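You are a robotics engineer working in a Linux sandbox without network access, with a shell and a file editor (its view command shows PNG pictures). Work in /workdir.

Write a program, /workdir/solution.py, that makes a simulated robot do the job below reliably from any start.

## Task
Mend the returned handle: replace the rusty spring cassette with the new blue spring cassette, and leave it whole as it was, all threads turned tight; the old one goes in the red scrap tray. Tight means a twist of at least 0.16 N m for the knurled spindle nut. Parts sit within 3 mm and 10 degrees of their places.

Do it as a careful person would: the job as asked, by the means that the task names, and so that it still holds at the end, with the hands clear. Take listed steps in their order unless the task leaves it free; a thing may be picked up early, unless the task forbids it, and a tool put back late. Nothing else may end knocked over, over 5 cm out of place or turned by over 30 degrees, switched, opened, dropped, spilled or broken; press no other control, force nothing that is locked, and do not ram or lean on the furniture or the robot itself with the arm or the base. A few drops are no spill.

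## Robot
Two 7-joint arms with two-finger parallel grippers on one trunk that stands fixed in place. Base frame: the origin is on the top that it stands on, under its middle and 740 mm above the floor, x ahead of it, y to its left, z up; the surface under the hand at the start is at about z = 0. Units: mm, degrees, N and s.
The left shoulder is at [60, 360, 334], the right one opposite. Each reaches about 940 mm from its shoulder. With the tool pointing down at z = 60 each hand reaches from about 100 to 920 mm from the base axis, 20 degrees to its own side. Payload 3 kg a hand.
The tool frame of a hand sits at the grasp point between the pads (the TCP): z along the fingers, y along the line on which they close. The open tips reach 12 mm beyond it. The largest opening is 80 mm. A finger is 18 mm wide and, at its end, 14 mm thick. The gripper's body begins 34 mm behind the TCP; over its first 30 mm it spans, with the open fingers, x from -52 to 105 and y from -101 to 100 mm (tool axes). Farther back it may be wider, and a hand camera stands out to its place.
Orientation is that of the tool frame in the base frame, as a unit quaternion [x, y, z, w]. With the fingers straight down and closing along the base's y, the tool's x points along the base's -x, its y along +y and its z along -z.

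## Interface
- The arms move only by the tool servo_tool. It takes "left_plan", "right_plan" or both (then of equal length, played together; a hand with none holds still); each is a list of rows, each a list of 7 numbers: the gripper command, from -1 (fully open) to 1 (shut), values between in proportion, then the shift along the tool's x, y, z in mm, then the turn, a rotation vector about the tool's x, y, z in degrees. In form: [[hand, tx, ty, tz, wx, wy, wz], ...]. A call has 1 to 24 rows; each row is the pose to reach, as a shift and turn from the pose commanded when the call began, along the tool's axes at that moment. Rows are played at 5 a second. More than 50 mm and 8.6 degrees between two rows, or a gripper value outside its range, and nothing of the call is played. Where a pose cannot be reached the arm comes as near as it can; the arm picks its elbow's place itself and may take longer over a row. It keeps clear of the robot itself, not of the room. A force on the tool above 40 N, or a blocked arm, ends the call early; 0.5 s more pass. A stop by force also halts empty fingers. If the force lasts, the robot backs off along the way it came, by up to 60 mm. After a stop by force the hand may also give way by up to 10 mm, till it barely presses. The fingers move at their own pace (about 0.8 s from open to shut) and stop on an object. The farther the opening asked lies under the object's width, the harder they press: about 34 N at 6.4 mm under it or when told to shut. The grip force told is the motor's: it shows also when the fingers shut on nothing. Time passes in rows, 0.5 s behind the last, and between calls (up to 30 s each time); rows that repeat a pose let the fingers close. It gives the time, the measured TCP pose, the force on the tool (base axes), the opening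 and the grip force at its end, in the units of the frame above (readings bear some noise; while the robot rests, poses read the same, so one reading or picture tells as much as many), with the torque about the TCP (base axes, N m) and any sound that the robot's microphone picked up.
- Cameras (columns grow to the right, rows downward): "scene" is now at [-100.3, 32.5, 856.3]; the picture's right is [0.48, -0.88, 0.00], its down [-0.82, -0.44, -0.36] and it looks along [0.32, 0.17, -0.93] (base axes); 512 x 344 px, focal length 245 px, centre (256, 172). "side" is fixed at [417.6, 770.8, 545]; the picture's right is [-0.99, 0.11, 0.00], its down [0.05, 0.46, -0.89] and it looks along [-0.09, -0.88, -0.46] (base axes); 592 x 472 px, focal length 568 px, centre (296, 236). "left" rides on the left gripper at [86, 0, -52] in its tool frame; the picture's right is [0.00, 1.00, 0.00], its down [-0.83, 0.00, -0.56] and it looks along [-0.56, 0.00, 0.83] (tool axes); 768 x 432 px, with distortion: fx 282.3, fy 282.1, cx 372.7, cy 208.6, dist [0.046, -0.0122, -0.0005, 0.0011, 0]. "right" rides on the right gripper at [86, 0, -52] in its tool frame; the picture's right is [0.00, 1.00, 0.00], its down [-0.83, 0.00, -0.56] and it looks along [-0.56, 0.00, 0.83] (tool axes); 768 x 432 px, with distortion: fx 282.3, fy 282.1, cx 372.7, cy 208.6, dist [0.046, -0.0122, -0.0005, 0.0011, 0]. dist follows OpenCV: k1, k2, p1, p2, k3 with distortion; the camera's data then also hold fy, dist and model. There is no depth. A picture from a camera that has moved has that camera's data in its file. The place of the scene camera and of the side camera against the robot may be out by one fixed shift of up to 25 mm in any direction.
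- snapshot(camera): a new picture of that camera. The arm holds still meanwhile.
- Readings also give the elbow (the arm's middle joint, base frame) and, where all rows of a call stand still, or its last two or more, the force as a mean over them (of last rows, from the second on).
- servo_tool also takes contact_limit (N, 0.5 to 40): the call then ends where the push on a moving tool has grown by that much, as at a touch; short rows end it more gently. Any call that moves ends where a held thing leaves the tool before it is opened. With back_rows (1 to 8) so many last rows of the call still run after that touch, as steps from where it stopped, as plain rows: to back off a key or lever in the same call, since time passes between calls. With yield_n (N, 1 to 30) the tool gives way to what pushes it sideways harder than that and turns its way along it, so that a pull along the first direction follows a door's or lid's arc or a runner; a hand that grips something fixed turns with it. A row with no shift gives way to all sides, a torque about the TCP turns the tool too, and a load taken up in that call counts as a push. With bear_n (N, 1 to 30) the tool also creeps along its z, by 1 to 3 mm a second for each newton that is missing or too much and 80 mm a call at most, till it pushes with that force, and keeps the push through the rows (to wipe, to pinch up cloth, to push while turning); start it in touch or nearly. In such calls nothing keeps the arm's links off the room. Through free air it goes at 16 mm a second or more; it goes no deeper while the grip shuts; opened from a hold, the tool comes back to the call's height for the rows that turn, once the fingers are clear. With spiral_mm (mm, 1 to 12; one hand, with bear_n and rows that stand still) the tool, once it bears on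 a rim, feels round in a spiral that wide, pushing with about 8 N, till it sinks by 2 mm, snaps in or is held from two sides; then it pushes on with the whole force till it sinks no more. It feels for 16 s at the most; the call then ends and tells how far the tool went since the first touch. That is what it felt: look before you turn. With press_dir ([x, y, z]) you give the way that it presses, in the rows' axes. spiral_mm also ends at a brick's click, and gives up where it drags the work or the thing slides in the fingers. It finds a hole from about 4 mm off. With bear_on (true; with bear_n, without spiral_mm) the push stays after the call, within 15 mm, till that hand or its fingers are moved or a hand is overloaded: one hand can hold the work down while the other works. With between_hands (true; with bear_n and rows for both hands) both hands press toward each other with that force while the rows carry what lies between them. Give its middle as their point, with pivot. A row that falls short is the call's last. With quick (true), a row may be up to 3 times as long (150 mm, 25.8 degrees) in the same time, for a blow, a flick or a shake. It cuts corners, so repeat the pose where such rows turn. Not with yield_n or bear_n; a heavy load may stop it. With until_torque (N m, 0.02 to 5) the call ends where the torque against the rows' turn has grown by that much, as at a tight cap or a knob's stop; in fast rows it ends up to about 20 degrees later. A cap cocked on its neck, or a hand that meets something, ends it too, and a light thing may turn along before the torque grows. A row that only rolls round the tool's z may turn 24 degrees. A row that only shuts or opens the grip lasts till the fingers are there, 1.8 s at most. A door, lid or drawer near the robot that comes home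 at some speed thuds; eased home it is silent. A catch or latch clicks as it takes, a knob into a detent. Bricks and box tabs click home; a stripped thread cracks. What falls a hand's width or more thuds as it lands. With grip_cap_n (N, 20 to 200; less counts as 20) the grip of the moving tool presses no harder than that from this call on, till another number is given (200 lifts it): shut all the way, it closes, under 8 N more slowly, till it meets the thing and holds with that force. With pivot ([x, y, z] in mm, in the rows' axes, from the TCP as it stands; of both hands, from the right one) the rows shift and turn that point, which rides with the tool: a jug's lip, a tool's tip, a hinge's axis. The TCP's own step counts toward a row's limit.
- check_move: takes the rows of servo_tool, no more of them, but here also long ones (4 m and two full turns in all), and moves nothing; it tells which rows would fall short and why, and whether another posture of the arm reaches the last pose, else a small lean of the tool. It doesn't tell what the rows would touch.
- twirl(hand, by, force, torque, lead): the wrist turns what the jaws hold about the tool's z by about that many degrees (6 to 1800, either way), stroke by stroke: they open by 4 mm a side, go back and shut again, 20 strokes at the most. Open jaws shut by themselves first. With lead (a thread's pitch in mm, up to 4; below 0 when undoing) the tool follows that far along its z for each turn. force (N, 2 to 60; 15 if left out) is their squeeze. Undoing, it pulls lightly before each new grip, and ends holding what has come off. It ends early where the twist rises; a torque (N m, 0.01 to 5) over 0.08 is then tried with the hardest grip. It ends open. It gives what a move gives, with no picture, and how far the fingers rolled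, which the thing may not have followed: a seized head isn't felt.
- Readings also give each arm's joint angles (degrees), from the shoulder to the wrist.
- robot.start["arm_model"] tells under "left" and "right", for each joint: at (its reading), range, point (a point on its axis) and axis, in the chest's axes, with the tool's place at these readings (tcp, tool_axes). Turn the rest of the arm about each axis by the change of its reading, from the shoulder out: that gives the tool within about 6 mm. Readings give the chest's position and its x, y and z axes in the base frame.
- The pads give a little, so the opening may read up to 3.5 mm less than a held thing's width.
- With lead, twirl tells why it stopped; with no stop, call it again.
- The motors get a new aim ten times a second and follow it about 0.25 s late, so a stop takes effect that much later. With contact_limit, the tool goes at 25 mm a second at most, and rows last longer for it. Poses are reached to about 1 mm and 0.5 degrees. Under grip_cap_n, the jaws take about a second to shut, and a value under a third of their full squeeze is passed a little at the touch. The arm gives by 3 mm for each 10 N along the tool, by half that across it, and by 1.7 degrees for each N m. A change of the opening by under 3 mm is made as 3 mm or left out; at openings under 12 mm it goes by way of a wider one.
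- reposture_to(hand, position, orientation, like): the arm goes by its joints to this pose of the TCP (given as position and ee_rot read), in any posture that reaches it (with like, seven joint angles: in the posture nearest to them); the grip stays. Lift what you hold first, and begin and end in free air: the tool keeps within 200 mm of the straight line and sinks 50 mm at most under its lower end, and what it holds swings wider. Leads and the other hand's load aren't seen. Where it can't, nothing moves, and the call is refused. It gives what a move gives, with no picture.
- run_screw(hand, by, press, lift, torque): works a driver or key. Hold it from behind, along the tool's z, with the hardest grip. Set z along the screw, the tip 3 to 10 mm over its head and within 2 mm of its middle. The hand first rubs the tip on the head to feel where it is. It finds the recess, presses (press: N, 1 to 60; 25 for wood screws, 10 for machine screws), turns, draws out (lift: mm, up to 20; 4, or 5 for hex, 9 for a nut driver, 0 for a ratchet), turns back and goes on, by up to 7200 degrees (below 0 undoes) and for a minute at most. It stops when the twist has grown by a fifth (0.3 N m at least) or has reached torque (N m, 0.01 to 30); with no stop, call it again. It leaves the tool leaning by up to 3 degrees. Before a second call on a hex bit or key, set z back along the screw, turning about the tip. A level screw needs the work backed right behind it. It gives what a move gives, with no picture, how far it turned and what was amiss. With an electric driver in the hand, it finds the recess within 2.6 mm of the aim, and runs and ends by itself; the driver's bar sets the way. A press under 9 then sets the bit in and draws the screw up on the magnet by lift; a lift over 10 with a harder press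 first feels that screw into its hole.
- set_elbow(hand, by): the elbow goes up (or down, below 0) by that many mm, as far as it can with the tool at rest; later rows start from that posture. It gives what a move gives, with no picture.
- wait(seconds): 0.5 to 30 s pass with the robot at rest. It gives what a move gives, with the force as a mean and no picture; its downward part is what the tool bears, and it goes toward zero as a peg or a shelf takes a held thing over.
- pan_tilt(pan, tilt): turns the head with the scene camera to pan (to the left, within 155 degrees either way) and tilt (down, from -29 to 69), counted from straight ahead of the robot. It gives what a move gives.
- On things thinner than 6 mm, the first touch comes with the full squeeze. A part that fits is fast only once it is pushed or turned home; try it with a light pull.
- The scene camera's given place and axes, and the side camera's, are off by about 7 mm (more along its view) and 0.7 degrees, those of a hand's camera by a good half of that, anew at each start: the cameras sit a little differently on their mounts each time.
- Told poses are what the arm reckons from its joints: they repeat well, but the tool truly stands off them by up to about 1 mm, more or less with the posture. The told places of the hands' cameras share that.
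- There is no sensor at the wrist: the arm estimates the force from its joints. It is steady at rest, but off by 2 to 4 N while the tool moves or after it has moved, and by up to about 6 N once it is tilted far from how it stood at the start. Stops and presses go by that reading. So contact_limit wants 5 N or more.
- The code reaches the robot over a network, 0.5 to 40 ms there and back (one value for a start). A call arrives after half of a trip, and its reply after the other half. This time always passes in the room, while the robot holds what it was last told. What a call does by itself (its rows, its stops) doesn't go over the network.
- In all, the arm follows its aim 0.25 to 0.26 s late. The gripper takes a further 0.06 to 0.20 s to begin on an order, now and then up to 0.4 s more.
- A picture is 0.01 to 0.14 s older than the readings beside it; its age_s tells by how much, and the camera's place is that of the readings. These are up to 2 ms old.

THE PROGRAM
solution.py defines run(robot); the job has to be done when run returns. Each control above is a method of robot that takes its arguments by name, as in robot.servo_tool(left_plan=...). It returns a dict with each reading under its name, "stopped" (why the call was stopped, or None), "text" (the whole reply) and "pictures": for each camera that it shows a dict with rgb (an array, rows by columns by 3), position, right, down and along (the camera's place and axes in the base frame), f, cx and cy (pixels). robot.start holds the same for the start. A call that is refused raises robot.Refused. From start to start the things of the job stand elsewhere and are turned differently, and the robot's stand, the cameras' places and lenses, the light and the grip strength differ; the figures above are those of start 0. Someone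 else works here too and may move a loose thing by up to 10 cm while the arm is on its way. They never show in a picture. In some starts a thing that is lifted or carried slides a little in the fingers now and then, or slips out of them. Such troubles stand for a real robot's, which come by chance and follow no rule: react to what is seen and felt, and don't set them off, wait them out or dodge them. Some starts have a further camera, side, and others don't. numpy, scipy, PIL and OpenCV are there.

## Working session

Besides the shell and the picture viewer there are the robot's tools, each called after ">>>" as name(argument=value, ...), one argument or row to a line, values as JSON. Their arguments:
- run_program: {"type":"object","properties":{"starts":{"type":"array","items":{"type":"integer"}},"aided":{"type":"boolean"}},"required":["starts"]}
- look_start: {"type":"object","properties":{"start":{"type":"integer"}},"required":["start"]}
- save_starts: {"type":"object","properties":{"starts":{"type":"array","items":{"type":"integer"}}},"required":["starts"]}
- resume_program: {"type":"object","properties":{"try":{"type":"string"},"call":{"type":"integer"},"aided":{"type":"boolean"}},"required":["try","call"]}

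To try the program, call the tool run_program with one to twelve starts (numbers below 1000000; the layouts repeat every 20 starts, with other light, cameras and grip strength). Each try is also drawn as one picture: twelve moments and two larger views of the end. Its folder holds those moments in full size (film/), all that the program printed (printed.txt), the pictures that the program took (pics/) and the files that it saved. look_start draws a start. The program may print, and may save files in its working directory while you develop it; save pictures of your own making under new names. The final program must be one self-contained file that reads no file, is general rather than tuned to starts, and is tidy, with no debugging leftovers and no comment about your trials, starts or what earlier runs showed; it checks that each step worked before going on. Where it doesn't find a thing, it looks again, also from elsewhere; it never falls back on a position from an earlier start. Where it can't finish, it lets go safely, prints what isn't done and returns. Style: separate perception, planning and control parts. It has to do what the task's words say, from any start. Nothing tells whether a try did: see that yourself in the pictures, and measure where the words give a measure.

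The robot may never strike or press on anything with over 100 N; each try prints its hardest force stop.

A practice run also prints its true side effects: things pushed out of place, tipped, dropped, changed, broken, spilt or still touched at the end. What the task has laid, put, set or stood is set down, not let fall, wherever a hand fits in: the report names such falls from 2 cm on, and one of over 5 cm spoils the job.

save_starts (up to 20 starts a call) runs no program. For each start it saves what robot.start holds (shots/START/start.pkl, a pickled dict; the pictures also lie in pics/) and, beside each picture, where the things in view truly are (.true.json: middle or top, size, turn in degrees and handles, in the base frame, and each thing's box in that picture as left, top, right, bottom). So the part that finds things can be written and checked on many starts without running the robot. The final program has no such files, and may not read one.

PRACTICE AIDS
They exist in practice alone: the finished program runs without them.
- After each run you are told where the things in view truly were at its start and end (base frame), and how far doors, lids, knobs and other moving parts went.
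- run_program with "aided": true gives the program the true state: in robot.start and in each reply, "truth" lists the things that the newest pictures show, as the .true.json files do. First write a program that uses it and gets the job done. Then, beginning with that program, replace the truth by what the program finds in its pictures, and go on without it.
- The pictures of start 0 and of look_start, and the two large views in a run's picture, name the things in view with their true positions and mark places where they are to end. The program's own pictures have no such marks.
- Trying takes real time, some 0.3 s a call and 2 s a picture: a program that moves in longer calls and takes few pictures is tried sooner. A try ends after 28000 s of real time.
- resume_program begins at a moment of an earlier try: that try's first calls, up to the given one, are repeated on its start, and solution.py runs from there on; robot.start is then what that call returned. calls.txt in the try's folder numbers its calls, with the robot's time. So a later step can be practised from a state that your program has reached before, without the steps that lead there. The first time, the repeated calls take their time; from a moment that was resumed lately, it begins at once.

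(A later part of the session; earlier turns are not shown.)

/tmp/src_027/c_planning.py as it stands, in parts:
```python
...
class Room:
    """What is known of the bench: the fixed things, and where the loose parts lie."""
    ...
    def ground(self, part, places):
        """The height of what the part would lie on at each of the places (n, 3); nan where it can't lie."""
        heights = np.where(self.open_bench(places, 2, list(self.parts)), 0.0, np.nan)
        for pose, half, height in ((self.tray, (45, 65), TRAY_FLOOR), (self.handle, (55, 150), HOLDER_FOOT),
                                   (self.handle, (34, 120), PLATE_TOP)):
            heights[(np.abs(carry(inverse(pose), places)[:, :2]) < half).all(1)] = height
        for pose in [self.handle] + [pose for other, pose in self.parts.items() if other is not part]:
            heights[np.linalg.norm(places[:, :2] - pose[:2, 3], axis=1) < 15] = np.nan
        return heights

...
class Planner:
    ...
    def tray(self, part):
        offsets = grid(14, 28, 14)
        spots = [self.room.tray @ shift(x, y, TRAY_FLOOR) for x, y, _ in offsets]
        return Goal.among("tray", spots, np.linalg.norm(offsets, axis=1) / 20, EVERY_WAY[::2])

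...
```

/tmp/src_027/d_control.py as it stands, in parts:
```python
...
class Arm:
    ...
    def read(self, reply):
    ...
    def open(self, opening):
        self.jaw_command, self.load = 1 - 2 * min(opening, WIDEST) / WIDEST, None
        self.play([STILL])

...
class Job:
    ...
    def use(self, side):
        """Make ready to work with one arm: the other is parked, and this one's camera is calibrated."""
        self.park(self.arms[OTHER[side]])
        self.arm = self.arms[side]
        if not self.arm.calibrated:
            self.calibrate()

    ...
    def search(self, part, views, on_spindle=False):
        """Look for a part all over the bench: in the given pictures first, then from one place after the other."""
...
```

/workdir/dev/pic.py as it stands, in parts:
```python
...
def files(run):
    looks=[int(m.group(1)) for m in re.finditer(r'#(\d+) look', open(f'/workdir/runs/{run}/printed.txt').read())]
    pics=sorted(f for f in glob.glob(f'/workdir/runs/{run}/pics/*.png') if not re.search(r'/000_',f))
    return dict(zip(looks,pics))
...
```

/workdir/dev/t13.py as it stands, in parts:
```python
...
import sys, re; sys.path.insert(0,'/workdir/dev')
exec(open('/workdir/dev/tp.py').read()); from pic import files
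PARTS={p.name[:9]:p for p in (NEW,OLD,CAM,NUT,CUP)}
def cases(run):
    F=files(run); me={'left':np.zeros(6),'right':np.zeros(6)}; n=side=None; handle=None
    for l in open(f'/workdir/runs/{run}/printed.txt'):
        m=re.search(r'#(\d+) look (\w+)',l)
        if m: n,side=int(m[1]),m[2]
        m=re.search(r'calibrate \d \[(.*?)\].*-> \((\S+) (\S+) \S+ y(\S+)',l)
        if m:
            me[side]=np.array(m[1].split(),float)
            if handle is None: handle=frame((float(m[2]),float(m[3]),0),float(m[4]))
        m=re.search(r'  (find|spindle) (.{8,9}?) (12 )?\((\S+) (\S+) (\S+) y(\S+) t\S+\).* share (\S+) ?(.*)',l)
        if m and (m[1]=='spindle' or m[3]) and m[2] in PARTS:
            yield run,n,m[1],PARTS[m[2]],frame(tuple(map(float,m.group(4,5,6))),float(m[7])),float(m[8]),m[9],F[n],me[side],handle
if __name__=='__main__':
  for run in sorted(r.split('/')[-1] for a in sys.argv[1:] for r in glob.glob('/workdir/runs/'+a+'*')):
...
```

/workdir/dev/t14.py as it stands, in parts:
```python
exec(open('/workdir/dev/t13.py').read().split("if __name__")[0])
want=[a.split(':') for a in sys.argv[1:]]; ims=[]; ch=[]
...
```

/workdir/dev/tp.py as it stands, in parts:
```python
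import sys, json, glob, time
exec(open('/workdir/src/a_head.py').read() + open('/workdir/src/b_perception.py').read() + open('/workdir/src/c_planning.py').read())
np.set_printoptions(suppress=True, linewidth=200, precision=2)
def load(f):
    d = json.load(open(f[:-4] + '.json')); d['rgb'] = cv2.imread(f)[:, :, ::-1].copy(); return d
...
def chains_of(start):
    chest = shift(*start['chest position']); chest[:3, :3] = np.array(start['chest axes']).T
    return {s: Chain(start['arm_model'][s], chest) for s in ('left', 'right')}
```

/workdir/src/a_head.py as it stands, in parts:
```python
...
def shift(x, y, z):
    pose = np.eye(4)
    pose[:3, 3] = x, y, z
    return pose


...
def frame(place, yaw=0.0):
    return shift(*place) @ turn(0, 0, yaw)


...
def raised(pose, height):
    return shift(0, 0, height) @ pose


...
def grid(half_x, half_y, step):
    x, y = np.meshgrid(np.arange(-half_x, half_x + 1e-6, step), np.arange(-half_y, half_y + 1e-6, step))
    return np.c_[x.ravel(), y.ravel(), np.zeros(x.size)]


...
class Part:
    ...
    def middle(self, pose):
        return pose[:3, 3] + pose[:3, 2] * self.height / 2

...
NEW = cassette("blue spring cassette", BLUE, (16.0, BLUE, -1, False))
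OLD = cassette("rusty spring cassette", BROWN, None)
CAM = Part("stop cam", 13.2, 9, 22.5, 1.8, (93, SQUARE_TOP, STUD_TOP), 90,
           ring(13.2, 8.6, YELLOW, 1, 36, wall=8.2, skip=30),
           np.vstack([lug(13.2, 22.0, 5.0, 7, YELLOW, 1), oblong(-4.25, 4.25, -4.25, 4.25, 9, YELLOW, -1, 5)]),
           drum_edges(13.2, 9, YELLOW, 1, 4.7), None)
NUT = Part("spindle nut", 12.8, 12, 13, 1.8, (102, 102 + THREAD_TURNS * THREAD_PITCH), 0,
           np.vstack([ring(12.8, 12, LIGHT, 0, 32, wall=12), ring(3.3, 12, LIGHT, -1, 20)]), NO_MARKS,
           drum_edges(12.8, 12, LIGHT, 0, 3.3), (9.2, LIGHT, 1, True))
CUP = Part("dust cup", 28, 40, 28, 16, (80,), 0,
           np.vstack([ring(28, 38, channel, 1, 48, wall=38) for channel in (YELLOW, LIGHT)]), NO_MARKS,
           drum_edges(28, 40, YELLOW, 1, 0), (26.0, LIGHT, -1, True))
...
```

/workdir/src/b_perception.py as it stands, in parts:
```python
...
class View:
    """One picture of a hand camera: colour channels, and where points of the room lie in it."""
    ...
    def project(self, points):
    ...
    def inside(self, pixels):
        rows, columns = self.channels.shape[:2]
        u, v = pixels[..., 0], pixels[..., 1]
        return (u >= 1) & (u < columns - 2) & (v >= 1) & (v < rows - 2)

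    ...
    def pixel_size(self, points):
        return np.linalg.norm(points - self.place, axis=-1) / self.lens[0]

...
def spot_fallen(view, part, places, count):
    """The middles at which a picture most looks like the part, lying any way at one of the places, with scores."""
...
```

View /workdir/v/a.png

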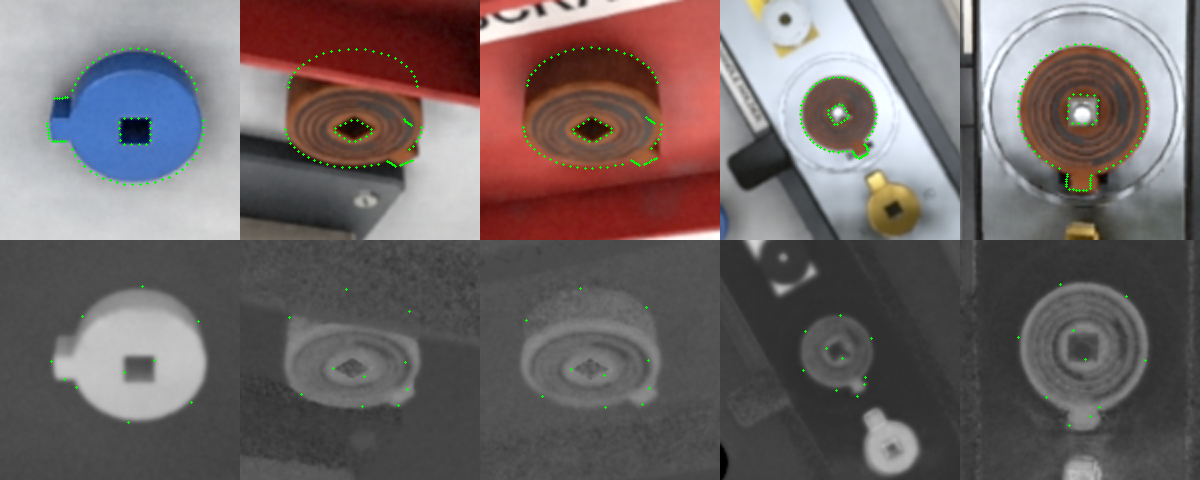

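```bash
cd /workdir; python3 - <<'E'
p='src/c_planning.py'; s=open(p).read()
old=s[s.index("        for pose in [self.handle] + [pose for other"):s.index("        return heights")]
new='''        for other, pose in self.parts.items():
            if other is not part and abs(other.radius - part.radius) < 3:
                heights[np.linalg.norm(places[:, :2] - pose[:2, 3], axis=1) < 10] = np.nan
'''
s=s.replace(old,new); open(p,'w').write(s)
E
cat > dev/t15.py <<'E'
# stage-1 any-way search on all overview pictures taken during searches
import sys, re, pickle; sys.path.insert(0,'/workdir/dev')
exec(open('/workdir/dev/tp.py').read()); from pic import files
PARTS={p.name[:9]:p for p in (NEW,OLD,CAM,NUT,CUP)}
chains=chains_of(pickle.load(open('/workdir/shots/1/start.pkl','rb')))
def P(m): return frame(tuple(map(float,m[:3])),float(m[3]))
def cases(run):
    F=files(run); me={'left':np.zeros(6),'right':np.zeros(6)}; n=side=None; room=Room(chains); seen=set(); L=open(f'/workdir/runs/{run}/printed.txt').read().split('\n')
    for i,l in enumerate(L):
        m=re.search(r'#(\d+) look (\w+)',l)
        if m: n,side=int(m[1]),m[2]
        m=re.search(r'calibrate \d \[(.*?)\]',l)
        if m: me[side]=np.array(m[1].split(),float)
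        m=re.search(r'find_(handle|tray|leaflet) \((\S+) (\S+) (\S+) y(\S+)',l)
        if m: setattr(room,m[1],P(m.groups()[1:]))
        m=re.search(r'  (find|spindle) (.{8,9}?) (12 )?\((\S+) (\S+) (\S+) y(\S+) t',l)
        if m and m[2] in PARTS and (m[1]=='spindle' or m[3]): room.parts[PARTS[m[2]]]=P(m.groups()[3:])
        m=re.search(r'  find (.{8,9}?) 520',l)
        if m and n not in seen and n>20:
            seen.add(n); part=PARTS[m[1]]
            t=next((x for x in L[i:i+60] if x.startswith('LANDED')),''); t=re.search(r"\(array\(\[(.*?)\]\), 'tilt', (\d+)",t)
            true=t and (np.array(t[1].split(','),float)+room.handle[:3,3],int(t[2]))
            room.parts.setdefault(CAM,raised(room.handle,93))
            yield run,n,part,room,View(load(F[n]),me[side]),true
if __name__=='__main__':
  for run in sorted(r.split('/')[-1] for a in sys.argv[1:] for r in glob.glob('/workdir/runs/'+a)):
    for run,n,part,room,v,true in cases(run):
        t=time.time(); spot=v.place+v.pose[:3,2]*v.place[2]/-v.pose[2,2]
        places=spot+grid(300,300,5); places[:,2]=room.ground(part,places); places=places[np.isfinite(places[:,2])]
        f=spot_fallen(v,part,places,4)
        print(part.name[:5],run[9:],n,true and (true[0].round(),true[1],'in' if v.inside(v.project(true[0][None]))[0] else 'OUT'),' | '.join('%.2f %s%s t%.0f'%(s,'*' if true and np.linalg.norm(l[:2]-true[0][:2])<14 else '',str(l[:3].round().astype(int).tolist()).replace(' ',''),np.degrees(np.arccos(abs(l[5])))) for l,s in f[:3]),'%.0fs'%(time.time()-t),flush=True)
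E
(python3 dev/t15.py '026_start1*' > /tmp/o1 &  python3 dev/t15.py '026_start[2-9]' > /tmp/o2; wait); cat /tmp/o1 /tmp/o2 | sort -s -k1,1 | sed 's/array//; s/  */ /g' | cut -c1-170
```

```text
blue 13 200 (([ 192., -216., 7.]), 180, 'in') 0.80 *[188,-217,6] t7 | 0.61 [322,152,22] t71 | 0.59 [286,152,21] t35 3s
blue 13 202 (([ 192., -216., 7.]), 180, 'in') 0.81 *[189,-218,7] t8 | 0.66 [282,153,21] t36 | 0.65 [317,142,22] t59 2s
blue 13 210 (([ 192., -216., 7.]), 180, 'in') 0.77 *[189,-218,6] t3 | 0.64 [319,154,23] t64 | 0.63 [319,142,23] t65 3s
blue 13 212 (([ 192., -216., 7.]), 180, 'in') 0.58 [316,152,23] t71 | 0.58 [318,172,23] t64 | 0.48 [283,161,22] t51 3s
blue 13 214 (([ 192., -216., 7.]), 180, 'in') 0.83 *[188,-218,6] t7 | 0.59 [290,156,21] t62 | 0.58 [323,161,23] t89 2s
blue 13 227 (([ 203., -217., 7.]), 180, 'in') 0.78 *[199,-217,6] t1 | 0.39 [321,41,18] t47 | 0.36 [270,-32,98] t42 2s
blue 13 229 (([ 203., -217., 7.]), 180, 'in') 0.76 *[200,-217,7] t4 | 0.43 [375,-17,18] t62 | 0.32 [395,-171,18] t72 2s
blue 13 235 (([ 203., -217., 7.]), 180, 'in') 0.80 *[199,-217,7] t1 | 0.35 [289,-72,98] t45 | 0.34 [308,-3,98] t49 3s
blue 13 238 (([ 203., -217., 7.]), 180, 'in') 0.77 *[199,-218,6] t3 | 0.64 [319,154,23] t65 | 0.63 [317,142,23] t68 3s
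blue 13 254 (([ 219., -225., 7.]), 180, 'in') 0.77 *[216,-224,7] t4 | 0.40 [321,45,18] t53 | 0.35 [270,-37,98] t51 2s
blue 13 256 (([ 219., -225., 7.]), 180, 'in') 0.76 *[216,-225,6] t4 | 0.44 [374,-14,18] t73 | 0.43 [376,-143,17] t47 2s
blue 13 259 (([ 219., -225., 7.]), 180, 'in') 0.54 [323,154,23] t85 | 0.53 [322,176,23] t86 | 0.41 [323,99,23] t80 3s
blue 13 265 (([ 219., -225., 7.]), 180, 'in') 0.79 *[215,-226,6] t4 | 0.64 [319,154,22] t64 | 0.63 [316,143,23] t68 3s
blue 13 267 (([ 219., -225., 7.]), 180, 'in') 0.59 [318,172,23] t65 | 0.59 [316,152,23] t71 | 0.48 [283,161,22] t53 3s
blue 8 193 None 0.62 [335,-166,18] t13 | 0.39 [209,-127,26] t71 | 0.34 [279,-167,99] t86 2s
blue 8 206 None 0.73 [355,-173,18] t12 | 0.36 [216,52,26] t54 | 0.35 [280,0,98] t51 2s
blue 8 220 (([ 334., -284., 7.]), 0, 'in') 0.73 *[325,-280,19] t8 | 0.29 [223,-168,26] t60 | 0.26 [453,-297,18] t60 2s
blue 8 237 (([437., -20., 17.]), 90, 'in') 0.50 *[431,-22,19] t73 | 0.48 [280,219,22] t90 | 0.46 [273,198,11] t7 2s
blue 8 243 (([437., -20., 17.]), 90, 'in') 0.60 *[438,-15,18] t81 | 0.58 *[437,-14,19] t74 | 0.45 [261,177,21] t53 3s
blue 8 245 (([437., -20., 17.]), 90, 'in') 0.58 *[432,-15,18] t39 | 0.43 [262,219,23] t85 | 0.40 [267,196,21] t54 3s
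dust 1 37 (([188., -71., 20.]), 0, 'in') 0.40 *[190,-66,20] t16 | 0.37 [258,192,38] t41 | 0.30 [263,180,34] t47 3s
dust 1 48 (([184., -72., 20.]), 0, 'in') 0.41 *[184,-67,20] t8 | 0.32 [246,223,32] t61 | 0.29 [248,197,32] t83 3s
dust 11 35 (([137., -82., 20.]), 0, 'in') 0.41 [256,200,38] t42 | 0.40 [258,180,34] t44 | 0.36 *[139,-83,20] t6 2s
dust 13 41 (([ 344., -329., 20.]), 0, 'in') 0.36 *[342,-329,19] t13 | 0.28 [313,-194,114] t50 | 0.28 [492,-553,34] t52 2s
dust 16 32 (([203., 136., 20.]), 0, 'in') 0.41 *[204,139,20] t15 | 0.40 [234,368,28] t90 | 0.39 [257,389,37] t42 2s
dust 16 45 (([153., 151., 20.]), 0, 'in') 0.48 [255,391,37] t42 | 0.42 *[150,157,20] t7 | 0.42 [284,390,38] t42 2s
dust 19 32 (([140., 126., 20.]), 0, 'in') 0.51 [252,338,38] t50 | 0.43 *[140,122,20] t6 | 0.42 [266,339,32] t88 2s
dust 2 44 (([143., -31., 28.]), 90, 'in') 0.40 [207,200,37] t45 | 0.36 [256,196,33] t82 | 0.34 [219,209,38] t48 3s
dust 2 46 (([143., -31., 28.]), 90, 'in') 0.45 [199,197,33] t63 | 0.40 [197,179,35] t45 | 0.39 [248,191,38] t42 3s
dust 2 49 (([143., -31., 28.]), 90, 'in') 0.44 [267,305,38] t66 | 0.42 [209,210,32] t73 | 0.39 [267,203,32] t88 3s
dust 2 52 (([143., -31., 28.]), 90, 'in') 0.49 [256,-11,113] t37 | 0.45 [269,14,108] t51 | 0.40 *[140,-36,27] t87 2s
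dust 2 55 (([143., -31., 28.]), 90, 'in') 0.41 [216,26,114] t36 | 0.36 [256,24,114] t38 | 0.34 *[140,-35,28] t90 3s
dust 2 59 (([143., -31., 28.]), 90, 'in') 0.40 [263,20,108] t87 | 0.38 [215,194,32] t73 | 0.36 [267,201,32] t59 2s
dust 3 38 (([ 301., -317., 20.]), 0, 'in') 0.33 [488,-512,34] t49 | 0.29 [302,-141,114] t48 | 0.28 *[299,-319,21] t8 2s
dust 4 39 (([152., -64., 28.]), 90, 'in') 0.37 [339,0,29] t29 | 0.36 [310,196,32] t74 | 0.34 [272,217,38] t57 2s
dust 4 41 (([152., -64., 28.]), 90, 'in') 0.40 [365,-14,34] t37 | 0.40 [250,199,38] t41 | 0.40 [303,198,38] t42 3s
dust 4 44 (([152., -64., 28.]), 90, 'in') 0.47 [294,-8,113] t39 | 0.42 [283,11,114] t46 | 0.38 *[152,-60,27] t89 3s
dust 4 47 (([152., -64., 28.]), 90, 'in') 0.41 *[154,-61,28] t86 | 0.29 [300,169,34] t39 | 0.25 [358,-213,34] t25 3s
dust 7 37 None 0.40 [102,-80,20] t2 | 0.37 [254,218,32] t89 | 0.36 [311,197,29] t66 2s
dust 7 56 (([ 178., -119., 28.]), 90, 'in') 0.41 [287,66,108] t89 | 0.39 [314,205,32] t88 | 0.39 [307,32,108] t84 2s
dust 7 59 (([ 178., -119., 28.]), 90, 'in') 0.53 [305,-8,113] t40 | 0.43 [281,9,114] t50 | 0.40 *[176,-124,28] t88 2s
dust 7 62 (([ 178., -119., 28.]), 90, 'in') 0.43 *[177,-123,28] t86 | 0.26 [302,-274,34] t69 | 0.26 [307,169,34] t46 3s
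dust 7 64 (([ 178., -119., 28.]), 90, 'in') 0.47 [251,301,33] t75 | 0.42 [312,211,38] t62 | 0.36 *[176,-124,28] t87 3s
dust 7 73 None 0.37 [178,-123,27] t85 | 0.37 [257,178,34] t41 | 0.31 [340,81,42] t60 2s
dust 7 78 None 0.41 [307,65,108] t85 | 0.41 [282,46,100] t17 | 0.38 [177,-124,28] t85 2s
dust 7 81 None 0.55 [304,-7,114] t42 | 0.42 [176,-124,28] t88 | 0.40 [281,11,114] t46 2s
dust 7 84 None 0.43 [177,-123,28] t86 | 0.25 [307,168,34] t47 | 0.25 [292,-283,34] t29 3s
dust 7 86 None 0.48 [250,302,32] t73 | 0.41 [312,211,38] t63 | 0.35 [176,-123,28] t86 3s
dust 7 94 None 0.36 [258,178,34] t41 | 0.36 [178,-123,27] t85 | 0.31 [340,80,42] t59 2s
dust 7 99 None 0.43 [287,65,108] t88 | 0.42 [262,308,38] t65 | 0.42 [308,42,108] t84 2s
dust 7 102 None 0.55 [304,-7,114] t42 | 0.43 [281,9,114] t51 | 0.42 [176,-124,28] t88 2s
dust 7 105 None 0.44 [176,-123,28] t86 | 0.25 [292,-282,33] t30 | 0.24 [265,-131,36] t77 3s
dust 7 107 None 0.47 [251,302,32] t72 | 0.36 [177,-123,27] t87 | 0.34 [251,211,33] t86 3s
dust 7 109 None 0.46 [288,22,108] t87 | 0.39 [281,42,100] t30 | 0.37 [176,-128,28] t81 3s
dust 7 115 None 0.37 [257,178,34] t41 | 0.36 [177,-123,28] t85 | 0.34 [280,-16,114] t38 2s
dust 7 120 None 0.45 [308,41,108] t84 | 0.41 [262,307,39] t65 | 0.40 [282,52,100] t13 2s
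dust 7 123 None 0.52 [303,-8,114] t41 | 0.41 [176,-124,28] t88 | 0.41 [281,12,114] t45 2s
dust 7 126 None 0.42 [177,-123,28] t87 | 0.25 [296,169,34] t39 | 0.24 [306,-277,28] t88 3s
dust 7 128 None 0.47 [252,302,32] t72 | 0.35 [177,-124,27] t87 | 0.34 [264,245,39] t38 3s
dust 7 141 None 0.42 [288,41,108] t87 | 0.42 [287,65,108] t89 | 0.42 [308,65,108] t85 2s
dust 7 144 None 0.52 [304,-8,114] t41 | 0.42 [281,7,114] t49 | 0.41 [176,-124,28] t88 3s
dust 7 147 None 0.43 [176,-123,28] t86 | 0.26 [292,-283,34] t30 | 0.23 [267,101,114] t37 3s
dust 7 149 None 0.46 [252,302,32] t72 | 0.35 [177,-123,28] t88 | 0.34 [251,211,32] t86 3s
dust 8 41 (([ 152., -144., 20.]), 0, 'in') 0.50 [250,-70,101] t1 | 0.37 [261,148,32] t77 | 0.35 [225,160,37] t35 2s
dust 8 53 (([ 152., -144., 20.]), 0, 'in') 0.45 [301,35,36] t56 | 0.40 *[147,-138,20] t5 | 0.32 [203,141,38] t58 2s
rusty 11 123 None 0.61 [261,226,11] t6 | 0.37 [263,233,23] t67 | 0.27 [252,68,27] t89 2s
rusty 11 125 None 0.57 [260,226,10] t5 | 0.47 [302,-60,99] t85 | 0.45 [299,48,98] t68 2s
rusty 11 128 None 0.48 [300,26,98] t76 | 0.39 [295,-85,97] t61 | 0.35 [293,17,99] t90 2s
rusty 11 131 None 0.61 [332,-67,14] t25 | 0.44 [296,-77,98] t77 | 0.44 [365,-229,18] t69 3s
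rusty 11 133 None 0.65 [331,-120,13] t21 | 0.63 [263,226,10] t20 | 0.46 [300,-72,98] t77 3s
rusty 11 135 None 0.61 [259,227,9] t16 | 0.57 [300,34,98] t68 | 0.41 [362,-229,17] t77 2s
rusty 13 153 (([329., 58., 7.]), 0, 'in') 0.59 [301,-120,86] t2 | 0.56 [300,-64,98] t70 | 0.39 [130,-132,18] t87 2s
rusty 13 164 (([329., 58., 7.]), 0, 'in') 0.59 *[326,58,7] t15 | 0.43 [133,-137,18] t66 | 0.41 [302,-49,98] t67 2s
rusty 19 118 (([300., 361., 21.]), 90, 'in') 0.51 *[302,358,24] t90 | 0.38 [309,114,99] t37 | 0.38 [293,96,86] t26 2s
rusty 19 122 (([300., 361., 21.]), 90, 'in') 0.49 *[298,357,24] t89 | 0.45 [291,-24,98] t51 | 0.44 [297,94,99] t72 2s
rusty 19 125 (([300., 361., 21.]), 90, 'OUT') 0.46 [295,-32,97] t59 | 0.34 [253,-70,27] t89 | 0.33 [424,-154,18] t57 2s
rusty 19 127 (([300., 361., 21.]), 90, 'in') 0.61 [291,80,98] t84 | 0.45 [297,-33,99] t79 | 0.38 [-73,91,19] t83 3s
rusty 19 129 (([300., 361., 21.]), 90, 'in') 0.52 [288,93,99] t56 | 0.51 *[301,359,22] t90 | 0.38 [266,131,15] t4 3s
rusty 19 131 (([300., 361., 21.]), 90, 'in') 0.63 [298,82,99] t68 | 0.41 [292,-30,97] t54 | 0.37 [418,-142,18] t66 2s
rusty 3 148 (([399., 30., 20.]), 56, 'in') 0.49 [340,-169,27] t90 | 0.47 [299,-112,98] t89 | 0.45 [303,-8,99] t73 2s
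rusty 3 150 (([399., 30., 20.]), 56, 'in') 0.60 [286,-188,14] t11 | 0.43 [305,-1,97] t61 | 0.43 [311,-103,98] t83 2s
rusty 3 152 (([399., 30., 20.]), 56, 'in') 0.49 [296,-105,98] t87 | 0.45 [299,-1,98] t69 | 0.44 [337,-118,99] t84 2s
rusty 3 158 (([399., 30., 20.]), 56, 'in') 0.50 *[398,30,18] t42 | 0.48 [294,-123,86] t28 | 0.33 [-73,84,18] t85 3s
rusty 3 160 (([399., 30., 20.]), 56, 'in') 0.52 *[397,29,18] t33 | 0.45 [292,-106,98] t84 | 0.33 [261,-166,27] t76 3s
rusty 3 162 (([399., 30., 20.]), 56, 'in') 0.52 [300,-13,98] t67 | 0.35 [293,0,98] t80 | 0.33 [346,-156,26] t83 2s
rusty 8 150 None 0.61 [335,-59,18] t14 | 0.50 [248,-118,98] t88 | 0.49 [291,-168,27] t89 3s
rusty 8 162 None 0.70 [323,98,7] t8 | 0.44 [254,0,97] t60 | 0.39 [255,27,99] t64 2s
spind 1 77 (([302., -5., 108.]), 0, 'in') 0.74 *[301,-3,93] t10 | 0.70 [323,265,17] t71 | 0.68 [325,238,17] t84 3s
spind 1 79 (([302., -5., 108.]), 0, 'in') 0.84 *[299,-12,93] t27 | 0.62 [264,-60,21] t87 | 0.61 [484,-12,13] t87 3s
spind 1 81 (([302., -5., 108.]), 0, 'in') 0.67 [291,-15,93] t75 | 0.67 [322,242,17] t66 | 0.64 [322,276,17] t65 2s
spind 1 84 (([302., -5., 108.]), 0, 'in') 0.71 [252,10,21] t84 | 0.68 [486,22,14] t73 | 0.60 [330,-117,21] t78 3s
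spind 1 91 None 0.73 [323,264,17] t80 | 0.69 [325,238,17] t79 | 0.65 [359,-273,13] t44 3s
spind 1 93 None 0.75 [296,-13,93] t31 | 0.63 [363,-272,12] t73 | 0.58 [478,0,13] t81 3s
spind 1 95 None 0.67 [249,10,20] t76 | 0.67 [249,44,21] t77 | 0.57 [247,110,21] t72 3s
spind 1 97 None 0.65 [249,18,21] t76 | 0.62 [249,53,21] t77 | 0.61 [339,333,5] t34 3s
spind 1 99 None 0.72 [255,10,21] t84 | 0.67 [294,-23,93] t38 | 0.65 [322,237,17] t85 3s
spind 1 107 None 0.71 [324,263,17] t80 | 0.67 [359,-274,13] t43 | 0.66 [328,235,16] t82 2s
spind 1 109 None 0.72 [295,-12,93] t32 | 0.61 [310,-15,93] t44 | 0.60 [483,-12,12] t86 3s
spind 1 111 None 0.86 [302,-13,93] t31 | 0.66 [323,242,16] t75 | 0.64 [325,269,18] t89 2s
spind 1 114 None 0.72 [252,11,21] t84 | 0.63 [481,23,13] t74 | 0.61 [249,-17,21] t36 3s
spind 11 64 (([297., 38., 86.]), 180, 'in') 0.70 *[302,38,86] t3 | 0.64 [326,266,18] t72 | 0.63 [328,239,16] t74 2s
spind 13 71 (([300., -52., 86.]), 180, 'in') 0.64 [327,137,16] t77 | 0.63 [329,168,17] t50 | 0.63 [305,-112,93] t78 2s
spind 16 80 (([302., 96., 108.]), 0, 'in') 0.64 [330,335,17] t86 | 0.61 [336,6,93] t84 | 0.59 [252,80,21] t72 2s
spind 16 82 (([302., 96., 108.]), 0, 'in') 0.69 [254,142,21] t87 | 0.68 [254,107,21] t88 | 0.64 [328,332,17] t78 2s
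spind 16 84 (([302., 96., 108.]), 0, 'in') 0.81 *[297,94,94] t15 | 0.73 [293,70,93] t64 | 0.69 [327,369,18] t50 3s
spind 16 87 (([302., 96., 108.]), 0, 'in') 0.67 [506,-524,14] t47 | 0.66 [525,-536,13] t40 | 0.66 [451,-16,12] t85 3s
spind 16 93 None 0.78 [501,363,12] t71 | 0.68 [331,364,17] t83 | 0.66 [329,337,17] t78 3s
spind 16 95 None 0.71 [467,404,13] t47 | 0.63 [433,62,13] t87 | 0.60 [433,139,14] t66 2s
spind 16 97 None 0.70 [251,107,20] t77 | 0.70 [251,138,21] t80 | 0.68 [343,121,21] t43 3s
spind 16 99 None 0.64 [322,364,17] t67 | 0.63 [439,62,13] t36 | 0.63 [343,33,21] t85 3s
spind 19 64 (([300., 89., 86.]), 0, 'in') 0.84 [297,28,94] t37 | 0.67 [249,28,20] t88 | 0.61 [434,-82,13] t89 2s
spind 3 71 (([301., -67., 114.]), 0, 'in') 0.78 [526,117,12] t79 | 0.74 [503,-357,14] t38 | 0.60 [327,187,17] t81 3s
spind 3 89 (([301., -12., 86.]), 180, 'in') 0.78 [526,106,13] t81 | 0.61 [327,187,16] t75 | 0.61 [329,216,17] t83 3s
spind 8 87 (([260., -23., 86.]), 0, 'in') 0.83 *[254,-20,86] t4 | 0.71 [276,187,16] t77 | 0.69 [278,218,17] t50 3s
stop 11 88 None 0.81 [302,-20,93] t7 | 0.70 [363,-226,13] t82 | 0.62 [301,50,92] t86 2s
stop 11 100 None 0.66 [363,-227,13] t50 | 0.65 [301,-72,84] t18 | 0.64 [301,49,93] t75 2s
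stop 13 95 (([ 306., -159., 86.]), 7, 'in') 0.76 *[303,-163,84] t20 | 0.66 [301,-50,92] t65 | 0.44 [301,-79,93] t73 2s
stop 13 109 (([ 281., -209., 89.]), 0, 'in') 0.82 *[277,-214,84] t11 | 0.65 [301,-51,92] t74 | 0.64 [274,-223,21] t12 2s
stop 13 122 None 0.74 [308,-5,20] t54 | 0.65 [300,-53,92] t56 | 0.60 [280,-220,92] t10 2s
stop 13 124 None 0.79 [277,-220,84] t23 | 0.66 [134,-135,14] t88 | 0.56 [305,-53,92] t60 2s
stop 19 91 (([298., -7., 86.]), 6, 'in') 0.63 [185,-150,13] t51 | 0.56 [488,163,13] t75 | 0.55 [302,97,92] t71 2s
stop 19 93 (([298., -7., 86.]), 6, 'in') 0.74 *[296,-17,84] t20 | 0.73 [287,151,21] t52 | 0.64 [185,-149,14] t60 2s
stop 3 114 (([ 303., -111., 86.]), 6, 'in') 0.64 [301,0,92] t74 | 0.52 *[303,-118,93] t19 | 0.50 [187,-84,13] t49 2s
stop 8 112 (([256., -70., 98.]), 0, 'in') 0.95 *[250,-71,93] t6 | 0.65 [250,1,93] t80 | 0.57 [361,-179,13] t47 3s
stop 8 124 None 0.83 [251,-116,85] t21 | 0.64 [250,0,92] t75 | 0.54 [361,-179,13] t48 3s
```

```bash
cd /workdir; cat > dev/t16.py <<'E'
exec(open('/workdir/dev/t15.py').read().split("if __name__")[0])
C15=cases
exec(open('/workdir/dev/t13.py').read().split("if __name__")[0].split("from pic import files")[1])
import matplotlib; matplotlib.use('Agg')
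E
python3 -c "import matplotlib" 2>&1; cat > dev/t16.py <<'E'
exec(open('/workdir/dev/t15.py').read().split("if __name__")[0])
C15=cases
exec(open('/workdir/dev/t13.py').read().split("if __name__")[0].split("from pic import files")[1])
def tint(v,p):
    u=v.project(p[None])[0]
    if not v.inside(u): return None
    k=5/v.pixel_size(p); r,g,b=cv2.GaussianBlur(v.rgb,(0,0),k)[int(u[1]),int(u[0])]; m=(r+g+b)/3+.1
    return (r-g)/m,(g-b)/m
S={}
for run in sorted(r.split('/')[-1] for r in glob.glob('/workdir/runs/02[67]*')):
    for run,n,kind,part,pose,share,true,f,me,handle in cases(run):
        if share>.7: S.setdefault(part.name[:5]+' close',[]).append(tint(View(load(f),me),part.middle(pose)))
    for run,n,part,room,v,true in C15(run):
        if true: S.setdefault(part.name[:5]+' far',[]).append(tint(v,true[0]))
        if n%3==0:
            S.setdefault('tray',[]).append(tint(v,(room.tray@shift(-20,0,4))[:3,3])); S.setdefault('label',[]).append(tint(v,(room.handle@shift(0,74,80))[:3,3]))
            S.setdefault('bench',[]).append(tint(v,(room.handle@shift(-100,130,0))[:3,3])); S.setdefault('plate',[]).append(tint(v,(room.handle@shift(22,-40,80))[:3,3]))
for k in sorted(S):
    a=np.array([x for x in S[k] if x is not None]); print('%-12s %3d'%(k,len(a)),'u',np.percentile(a[:,0],[0,10,50,90,100]),'w',np.percentile(a[:,1],[0,10,50,90,100]))
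E
python3 dev/t16.py
```

```text
Traceback (most recent call last):
  File "<string>", line 1, in <module>
    import matplotlib
ModuleNotFoundError: No module named 'matplotlib'
bench         40 u [-0.01 -0.01  0.    0.01  0.01] w [-0.01 -0.01 -0.    0.01  0.01]
blue  close    8 u [-0.15 -0.15 -0.13 -0.12 -0.12] w [-0.34 -0.33 -0.29 -0.28 -0.27]
blue  far     18 u [-0.31 -0.29 -0.2  -0.16 -0.09] w [-0.65 -0.65 -0.5  -0.41 -0.18]
dust  close   25 u [0.02 0.03 0.04 0.05 0.05] w [0.08 0.08 0.09 0.1  0.11]
dust  far     24 u [-0.    0.02  0.03  0.04  0.05] w [-0.01  0.05  0.07  0.08  0.09]
label         39 u [0.   0.01 0.15 0.19 0.22] w [0.   0.01 0.56 0.81 0.87]
plate         37 u [-0.06 -0.04 -0.01  0.02  0.04] w [-0.06 -0.05  0.03  0.05  0.05]
rusty close   14 u [0.15 0.19 0.24 0.5  0.58] w [0.04 0.08 0.11 0.17 0.19]
rusty far     13 u [0.02 0.28 0.52 0.79 0.8 ] w [-0.01  0.12  0.2   0.31  0.33]
spind close   19 u [-0.07 -0.05 -0.02  0.01  0.02] w [-0.06  0.01  0.05  0.07  0.08]
spind far     14 u [-0.03 -0.03  0.01  0.03  0.05] w [-0.06 -0.05  0.04  0.07  0.13]
stop  close   16 u [0.04 0.14 0.27 0.3  0.31] w [0.27 0.43 0.54 0.57 0.57]
stop  far      6 u [0.   0.02 0.05 0.17 0.27] w [0.02 0.04 0.3  0.47 0.52]
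tray          38 u [-0.01  0.98  1.11  1.18  1.23] w [-0.    0.05  0.06  0.07  0.11]
```

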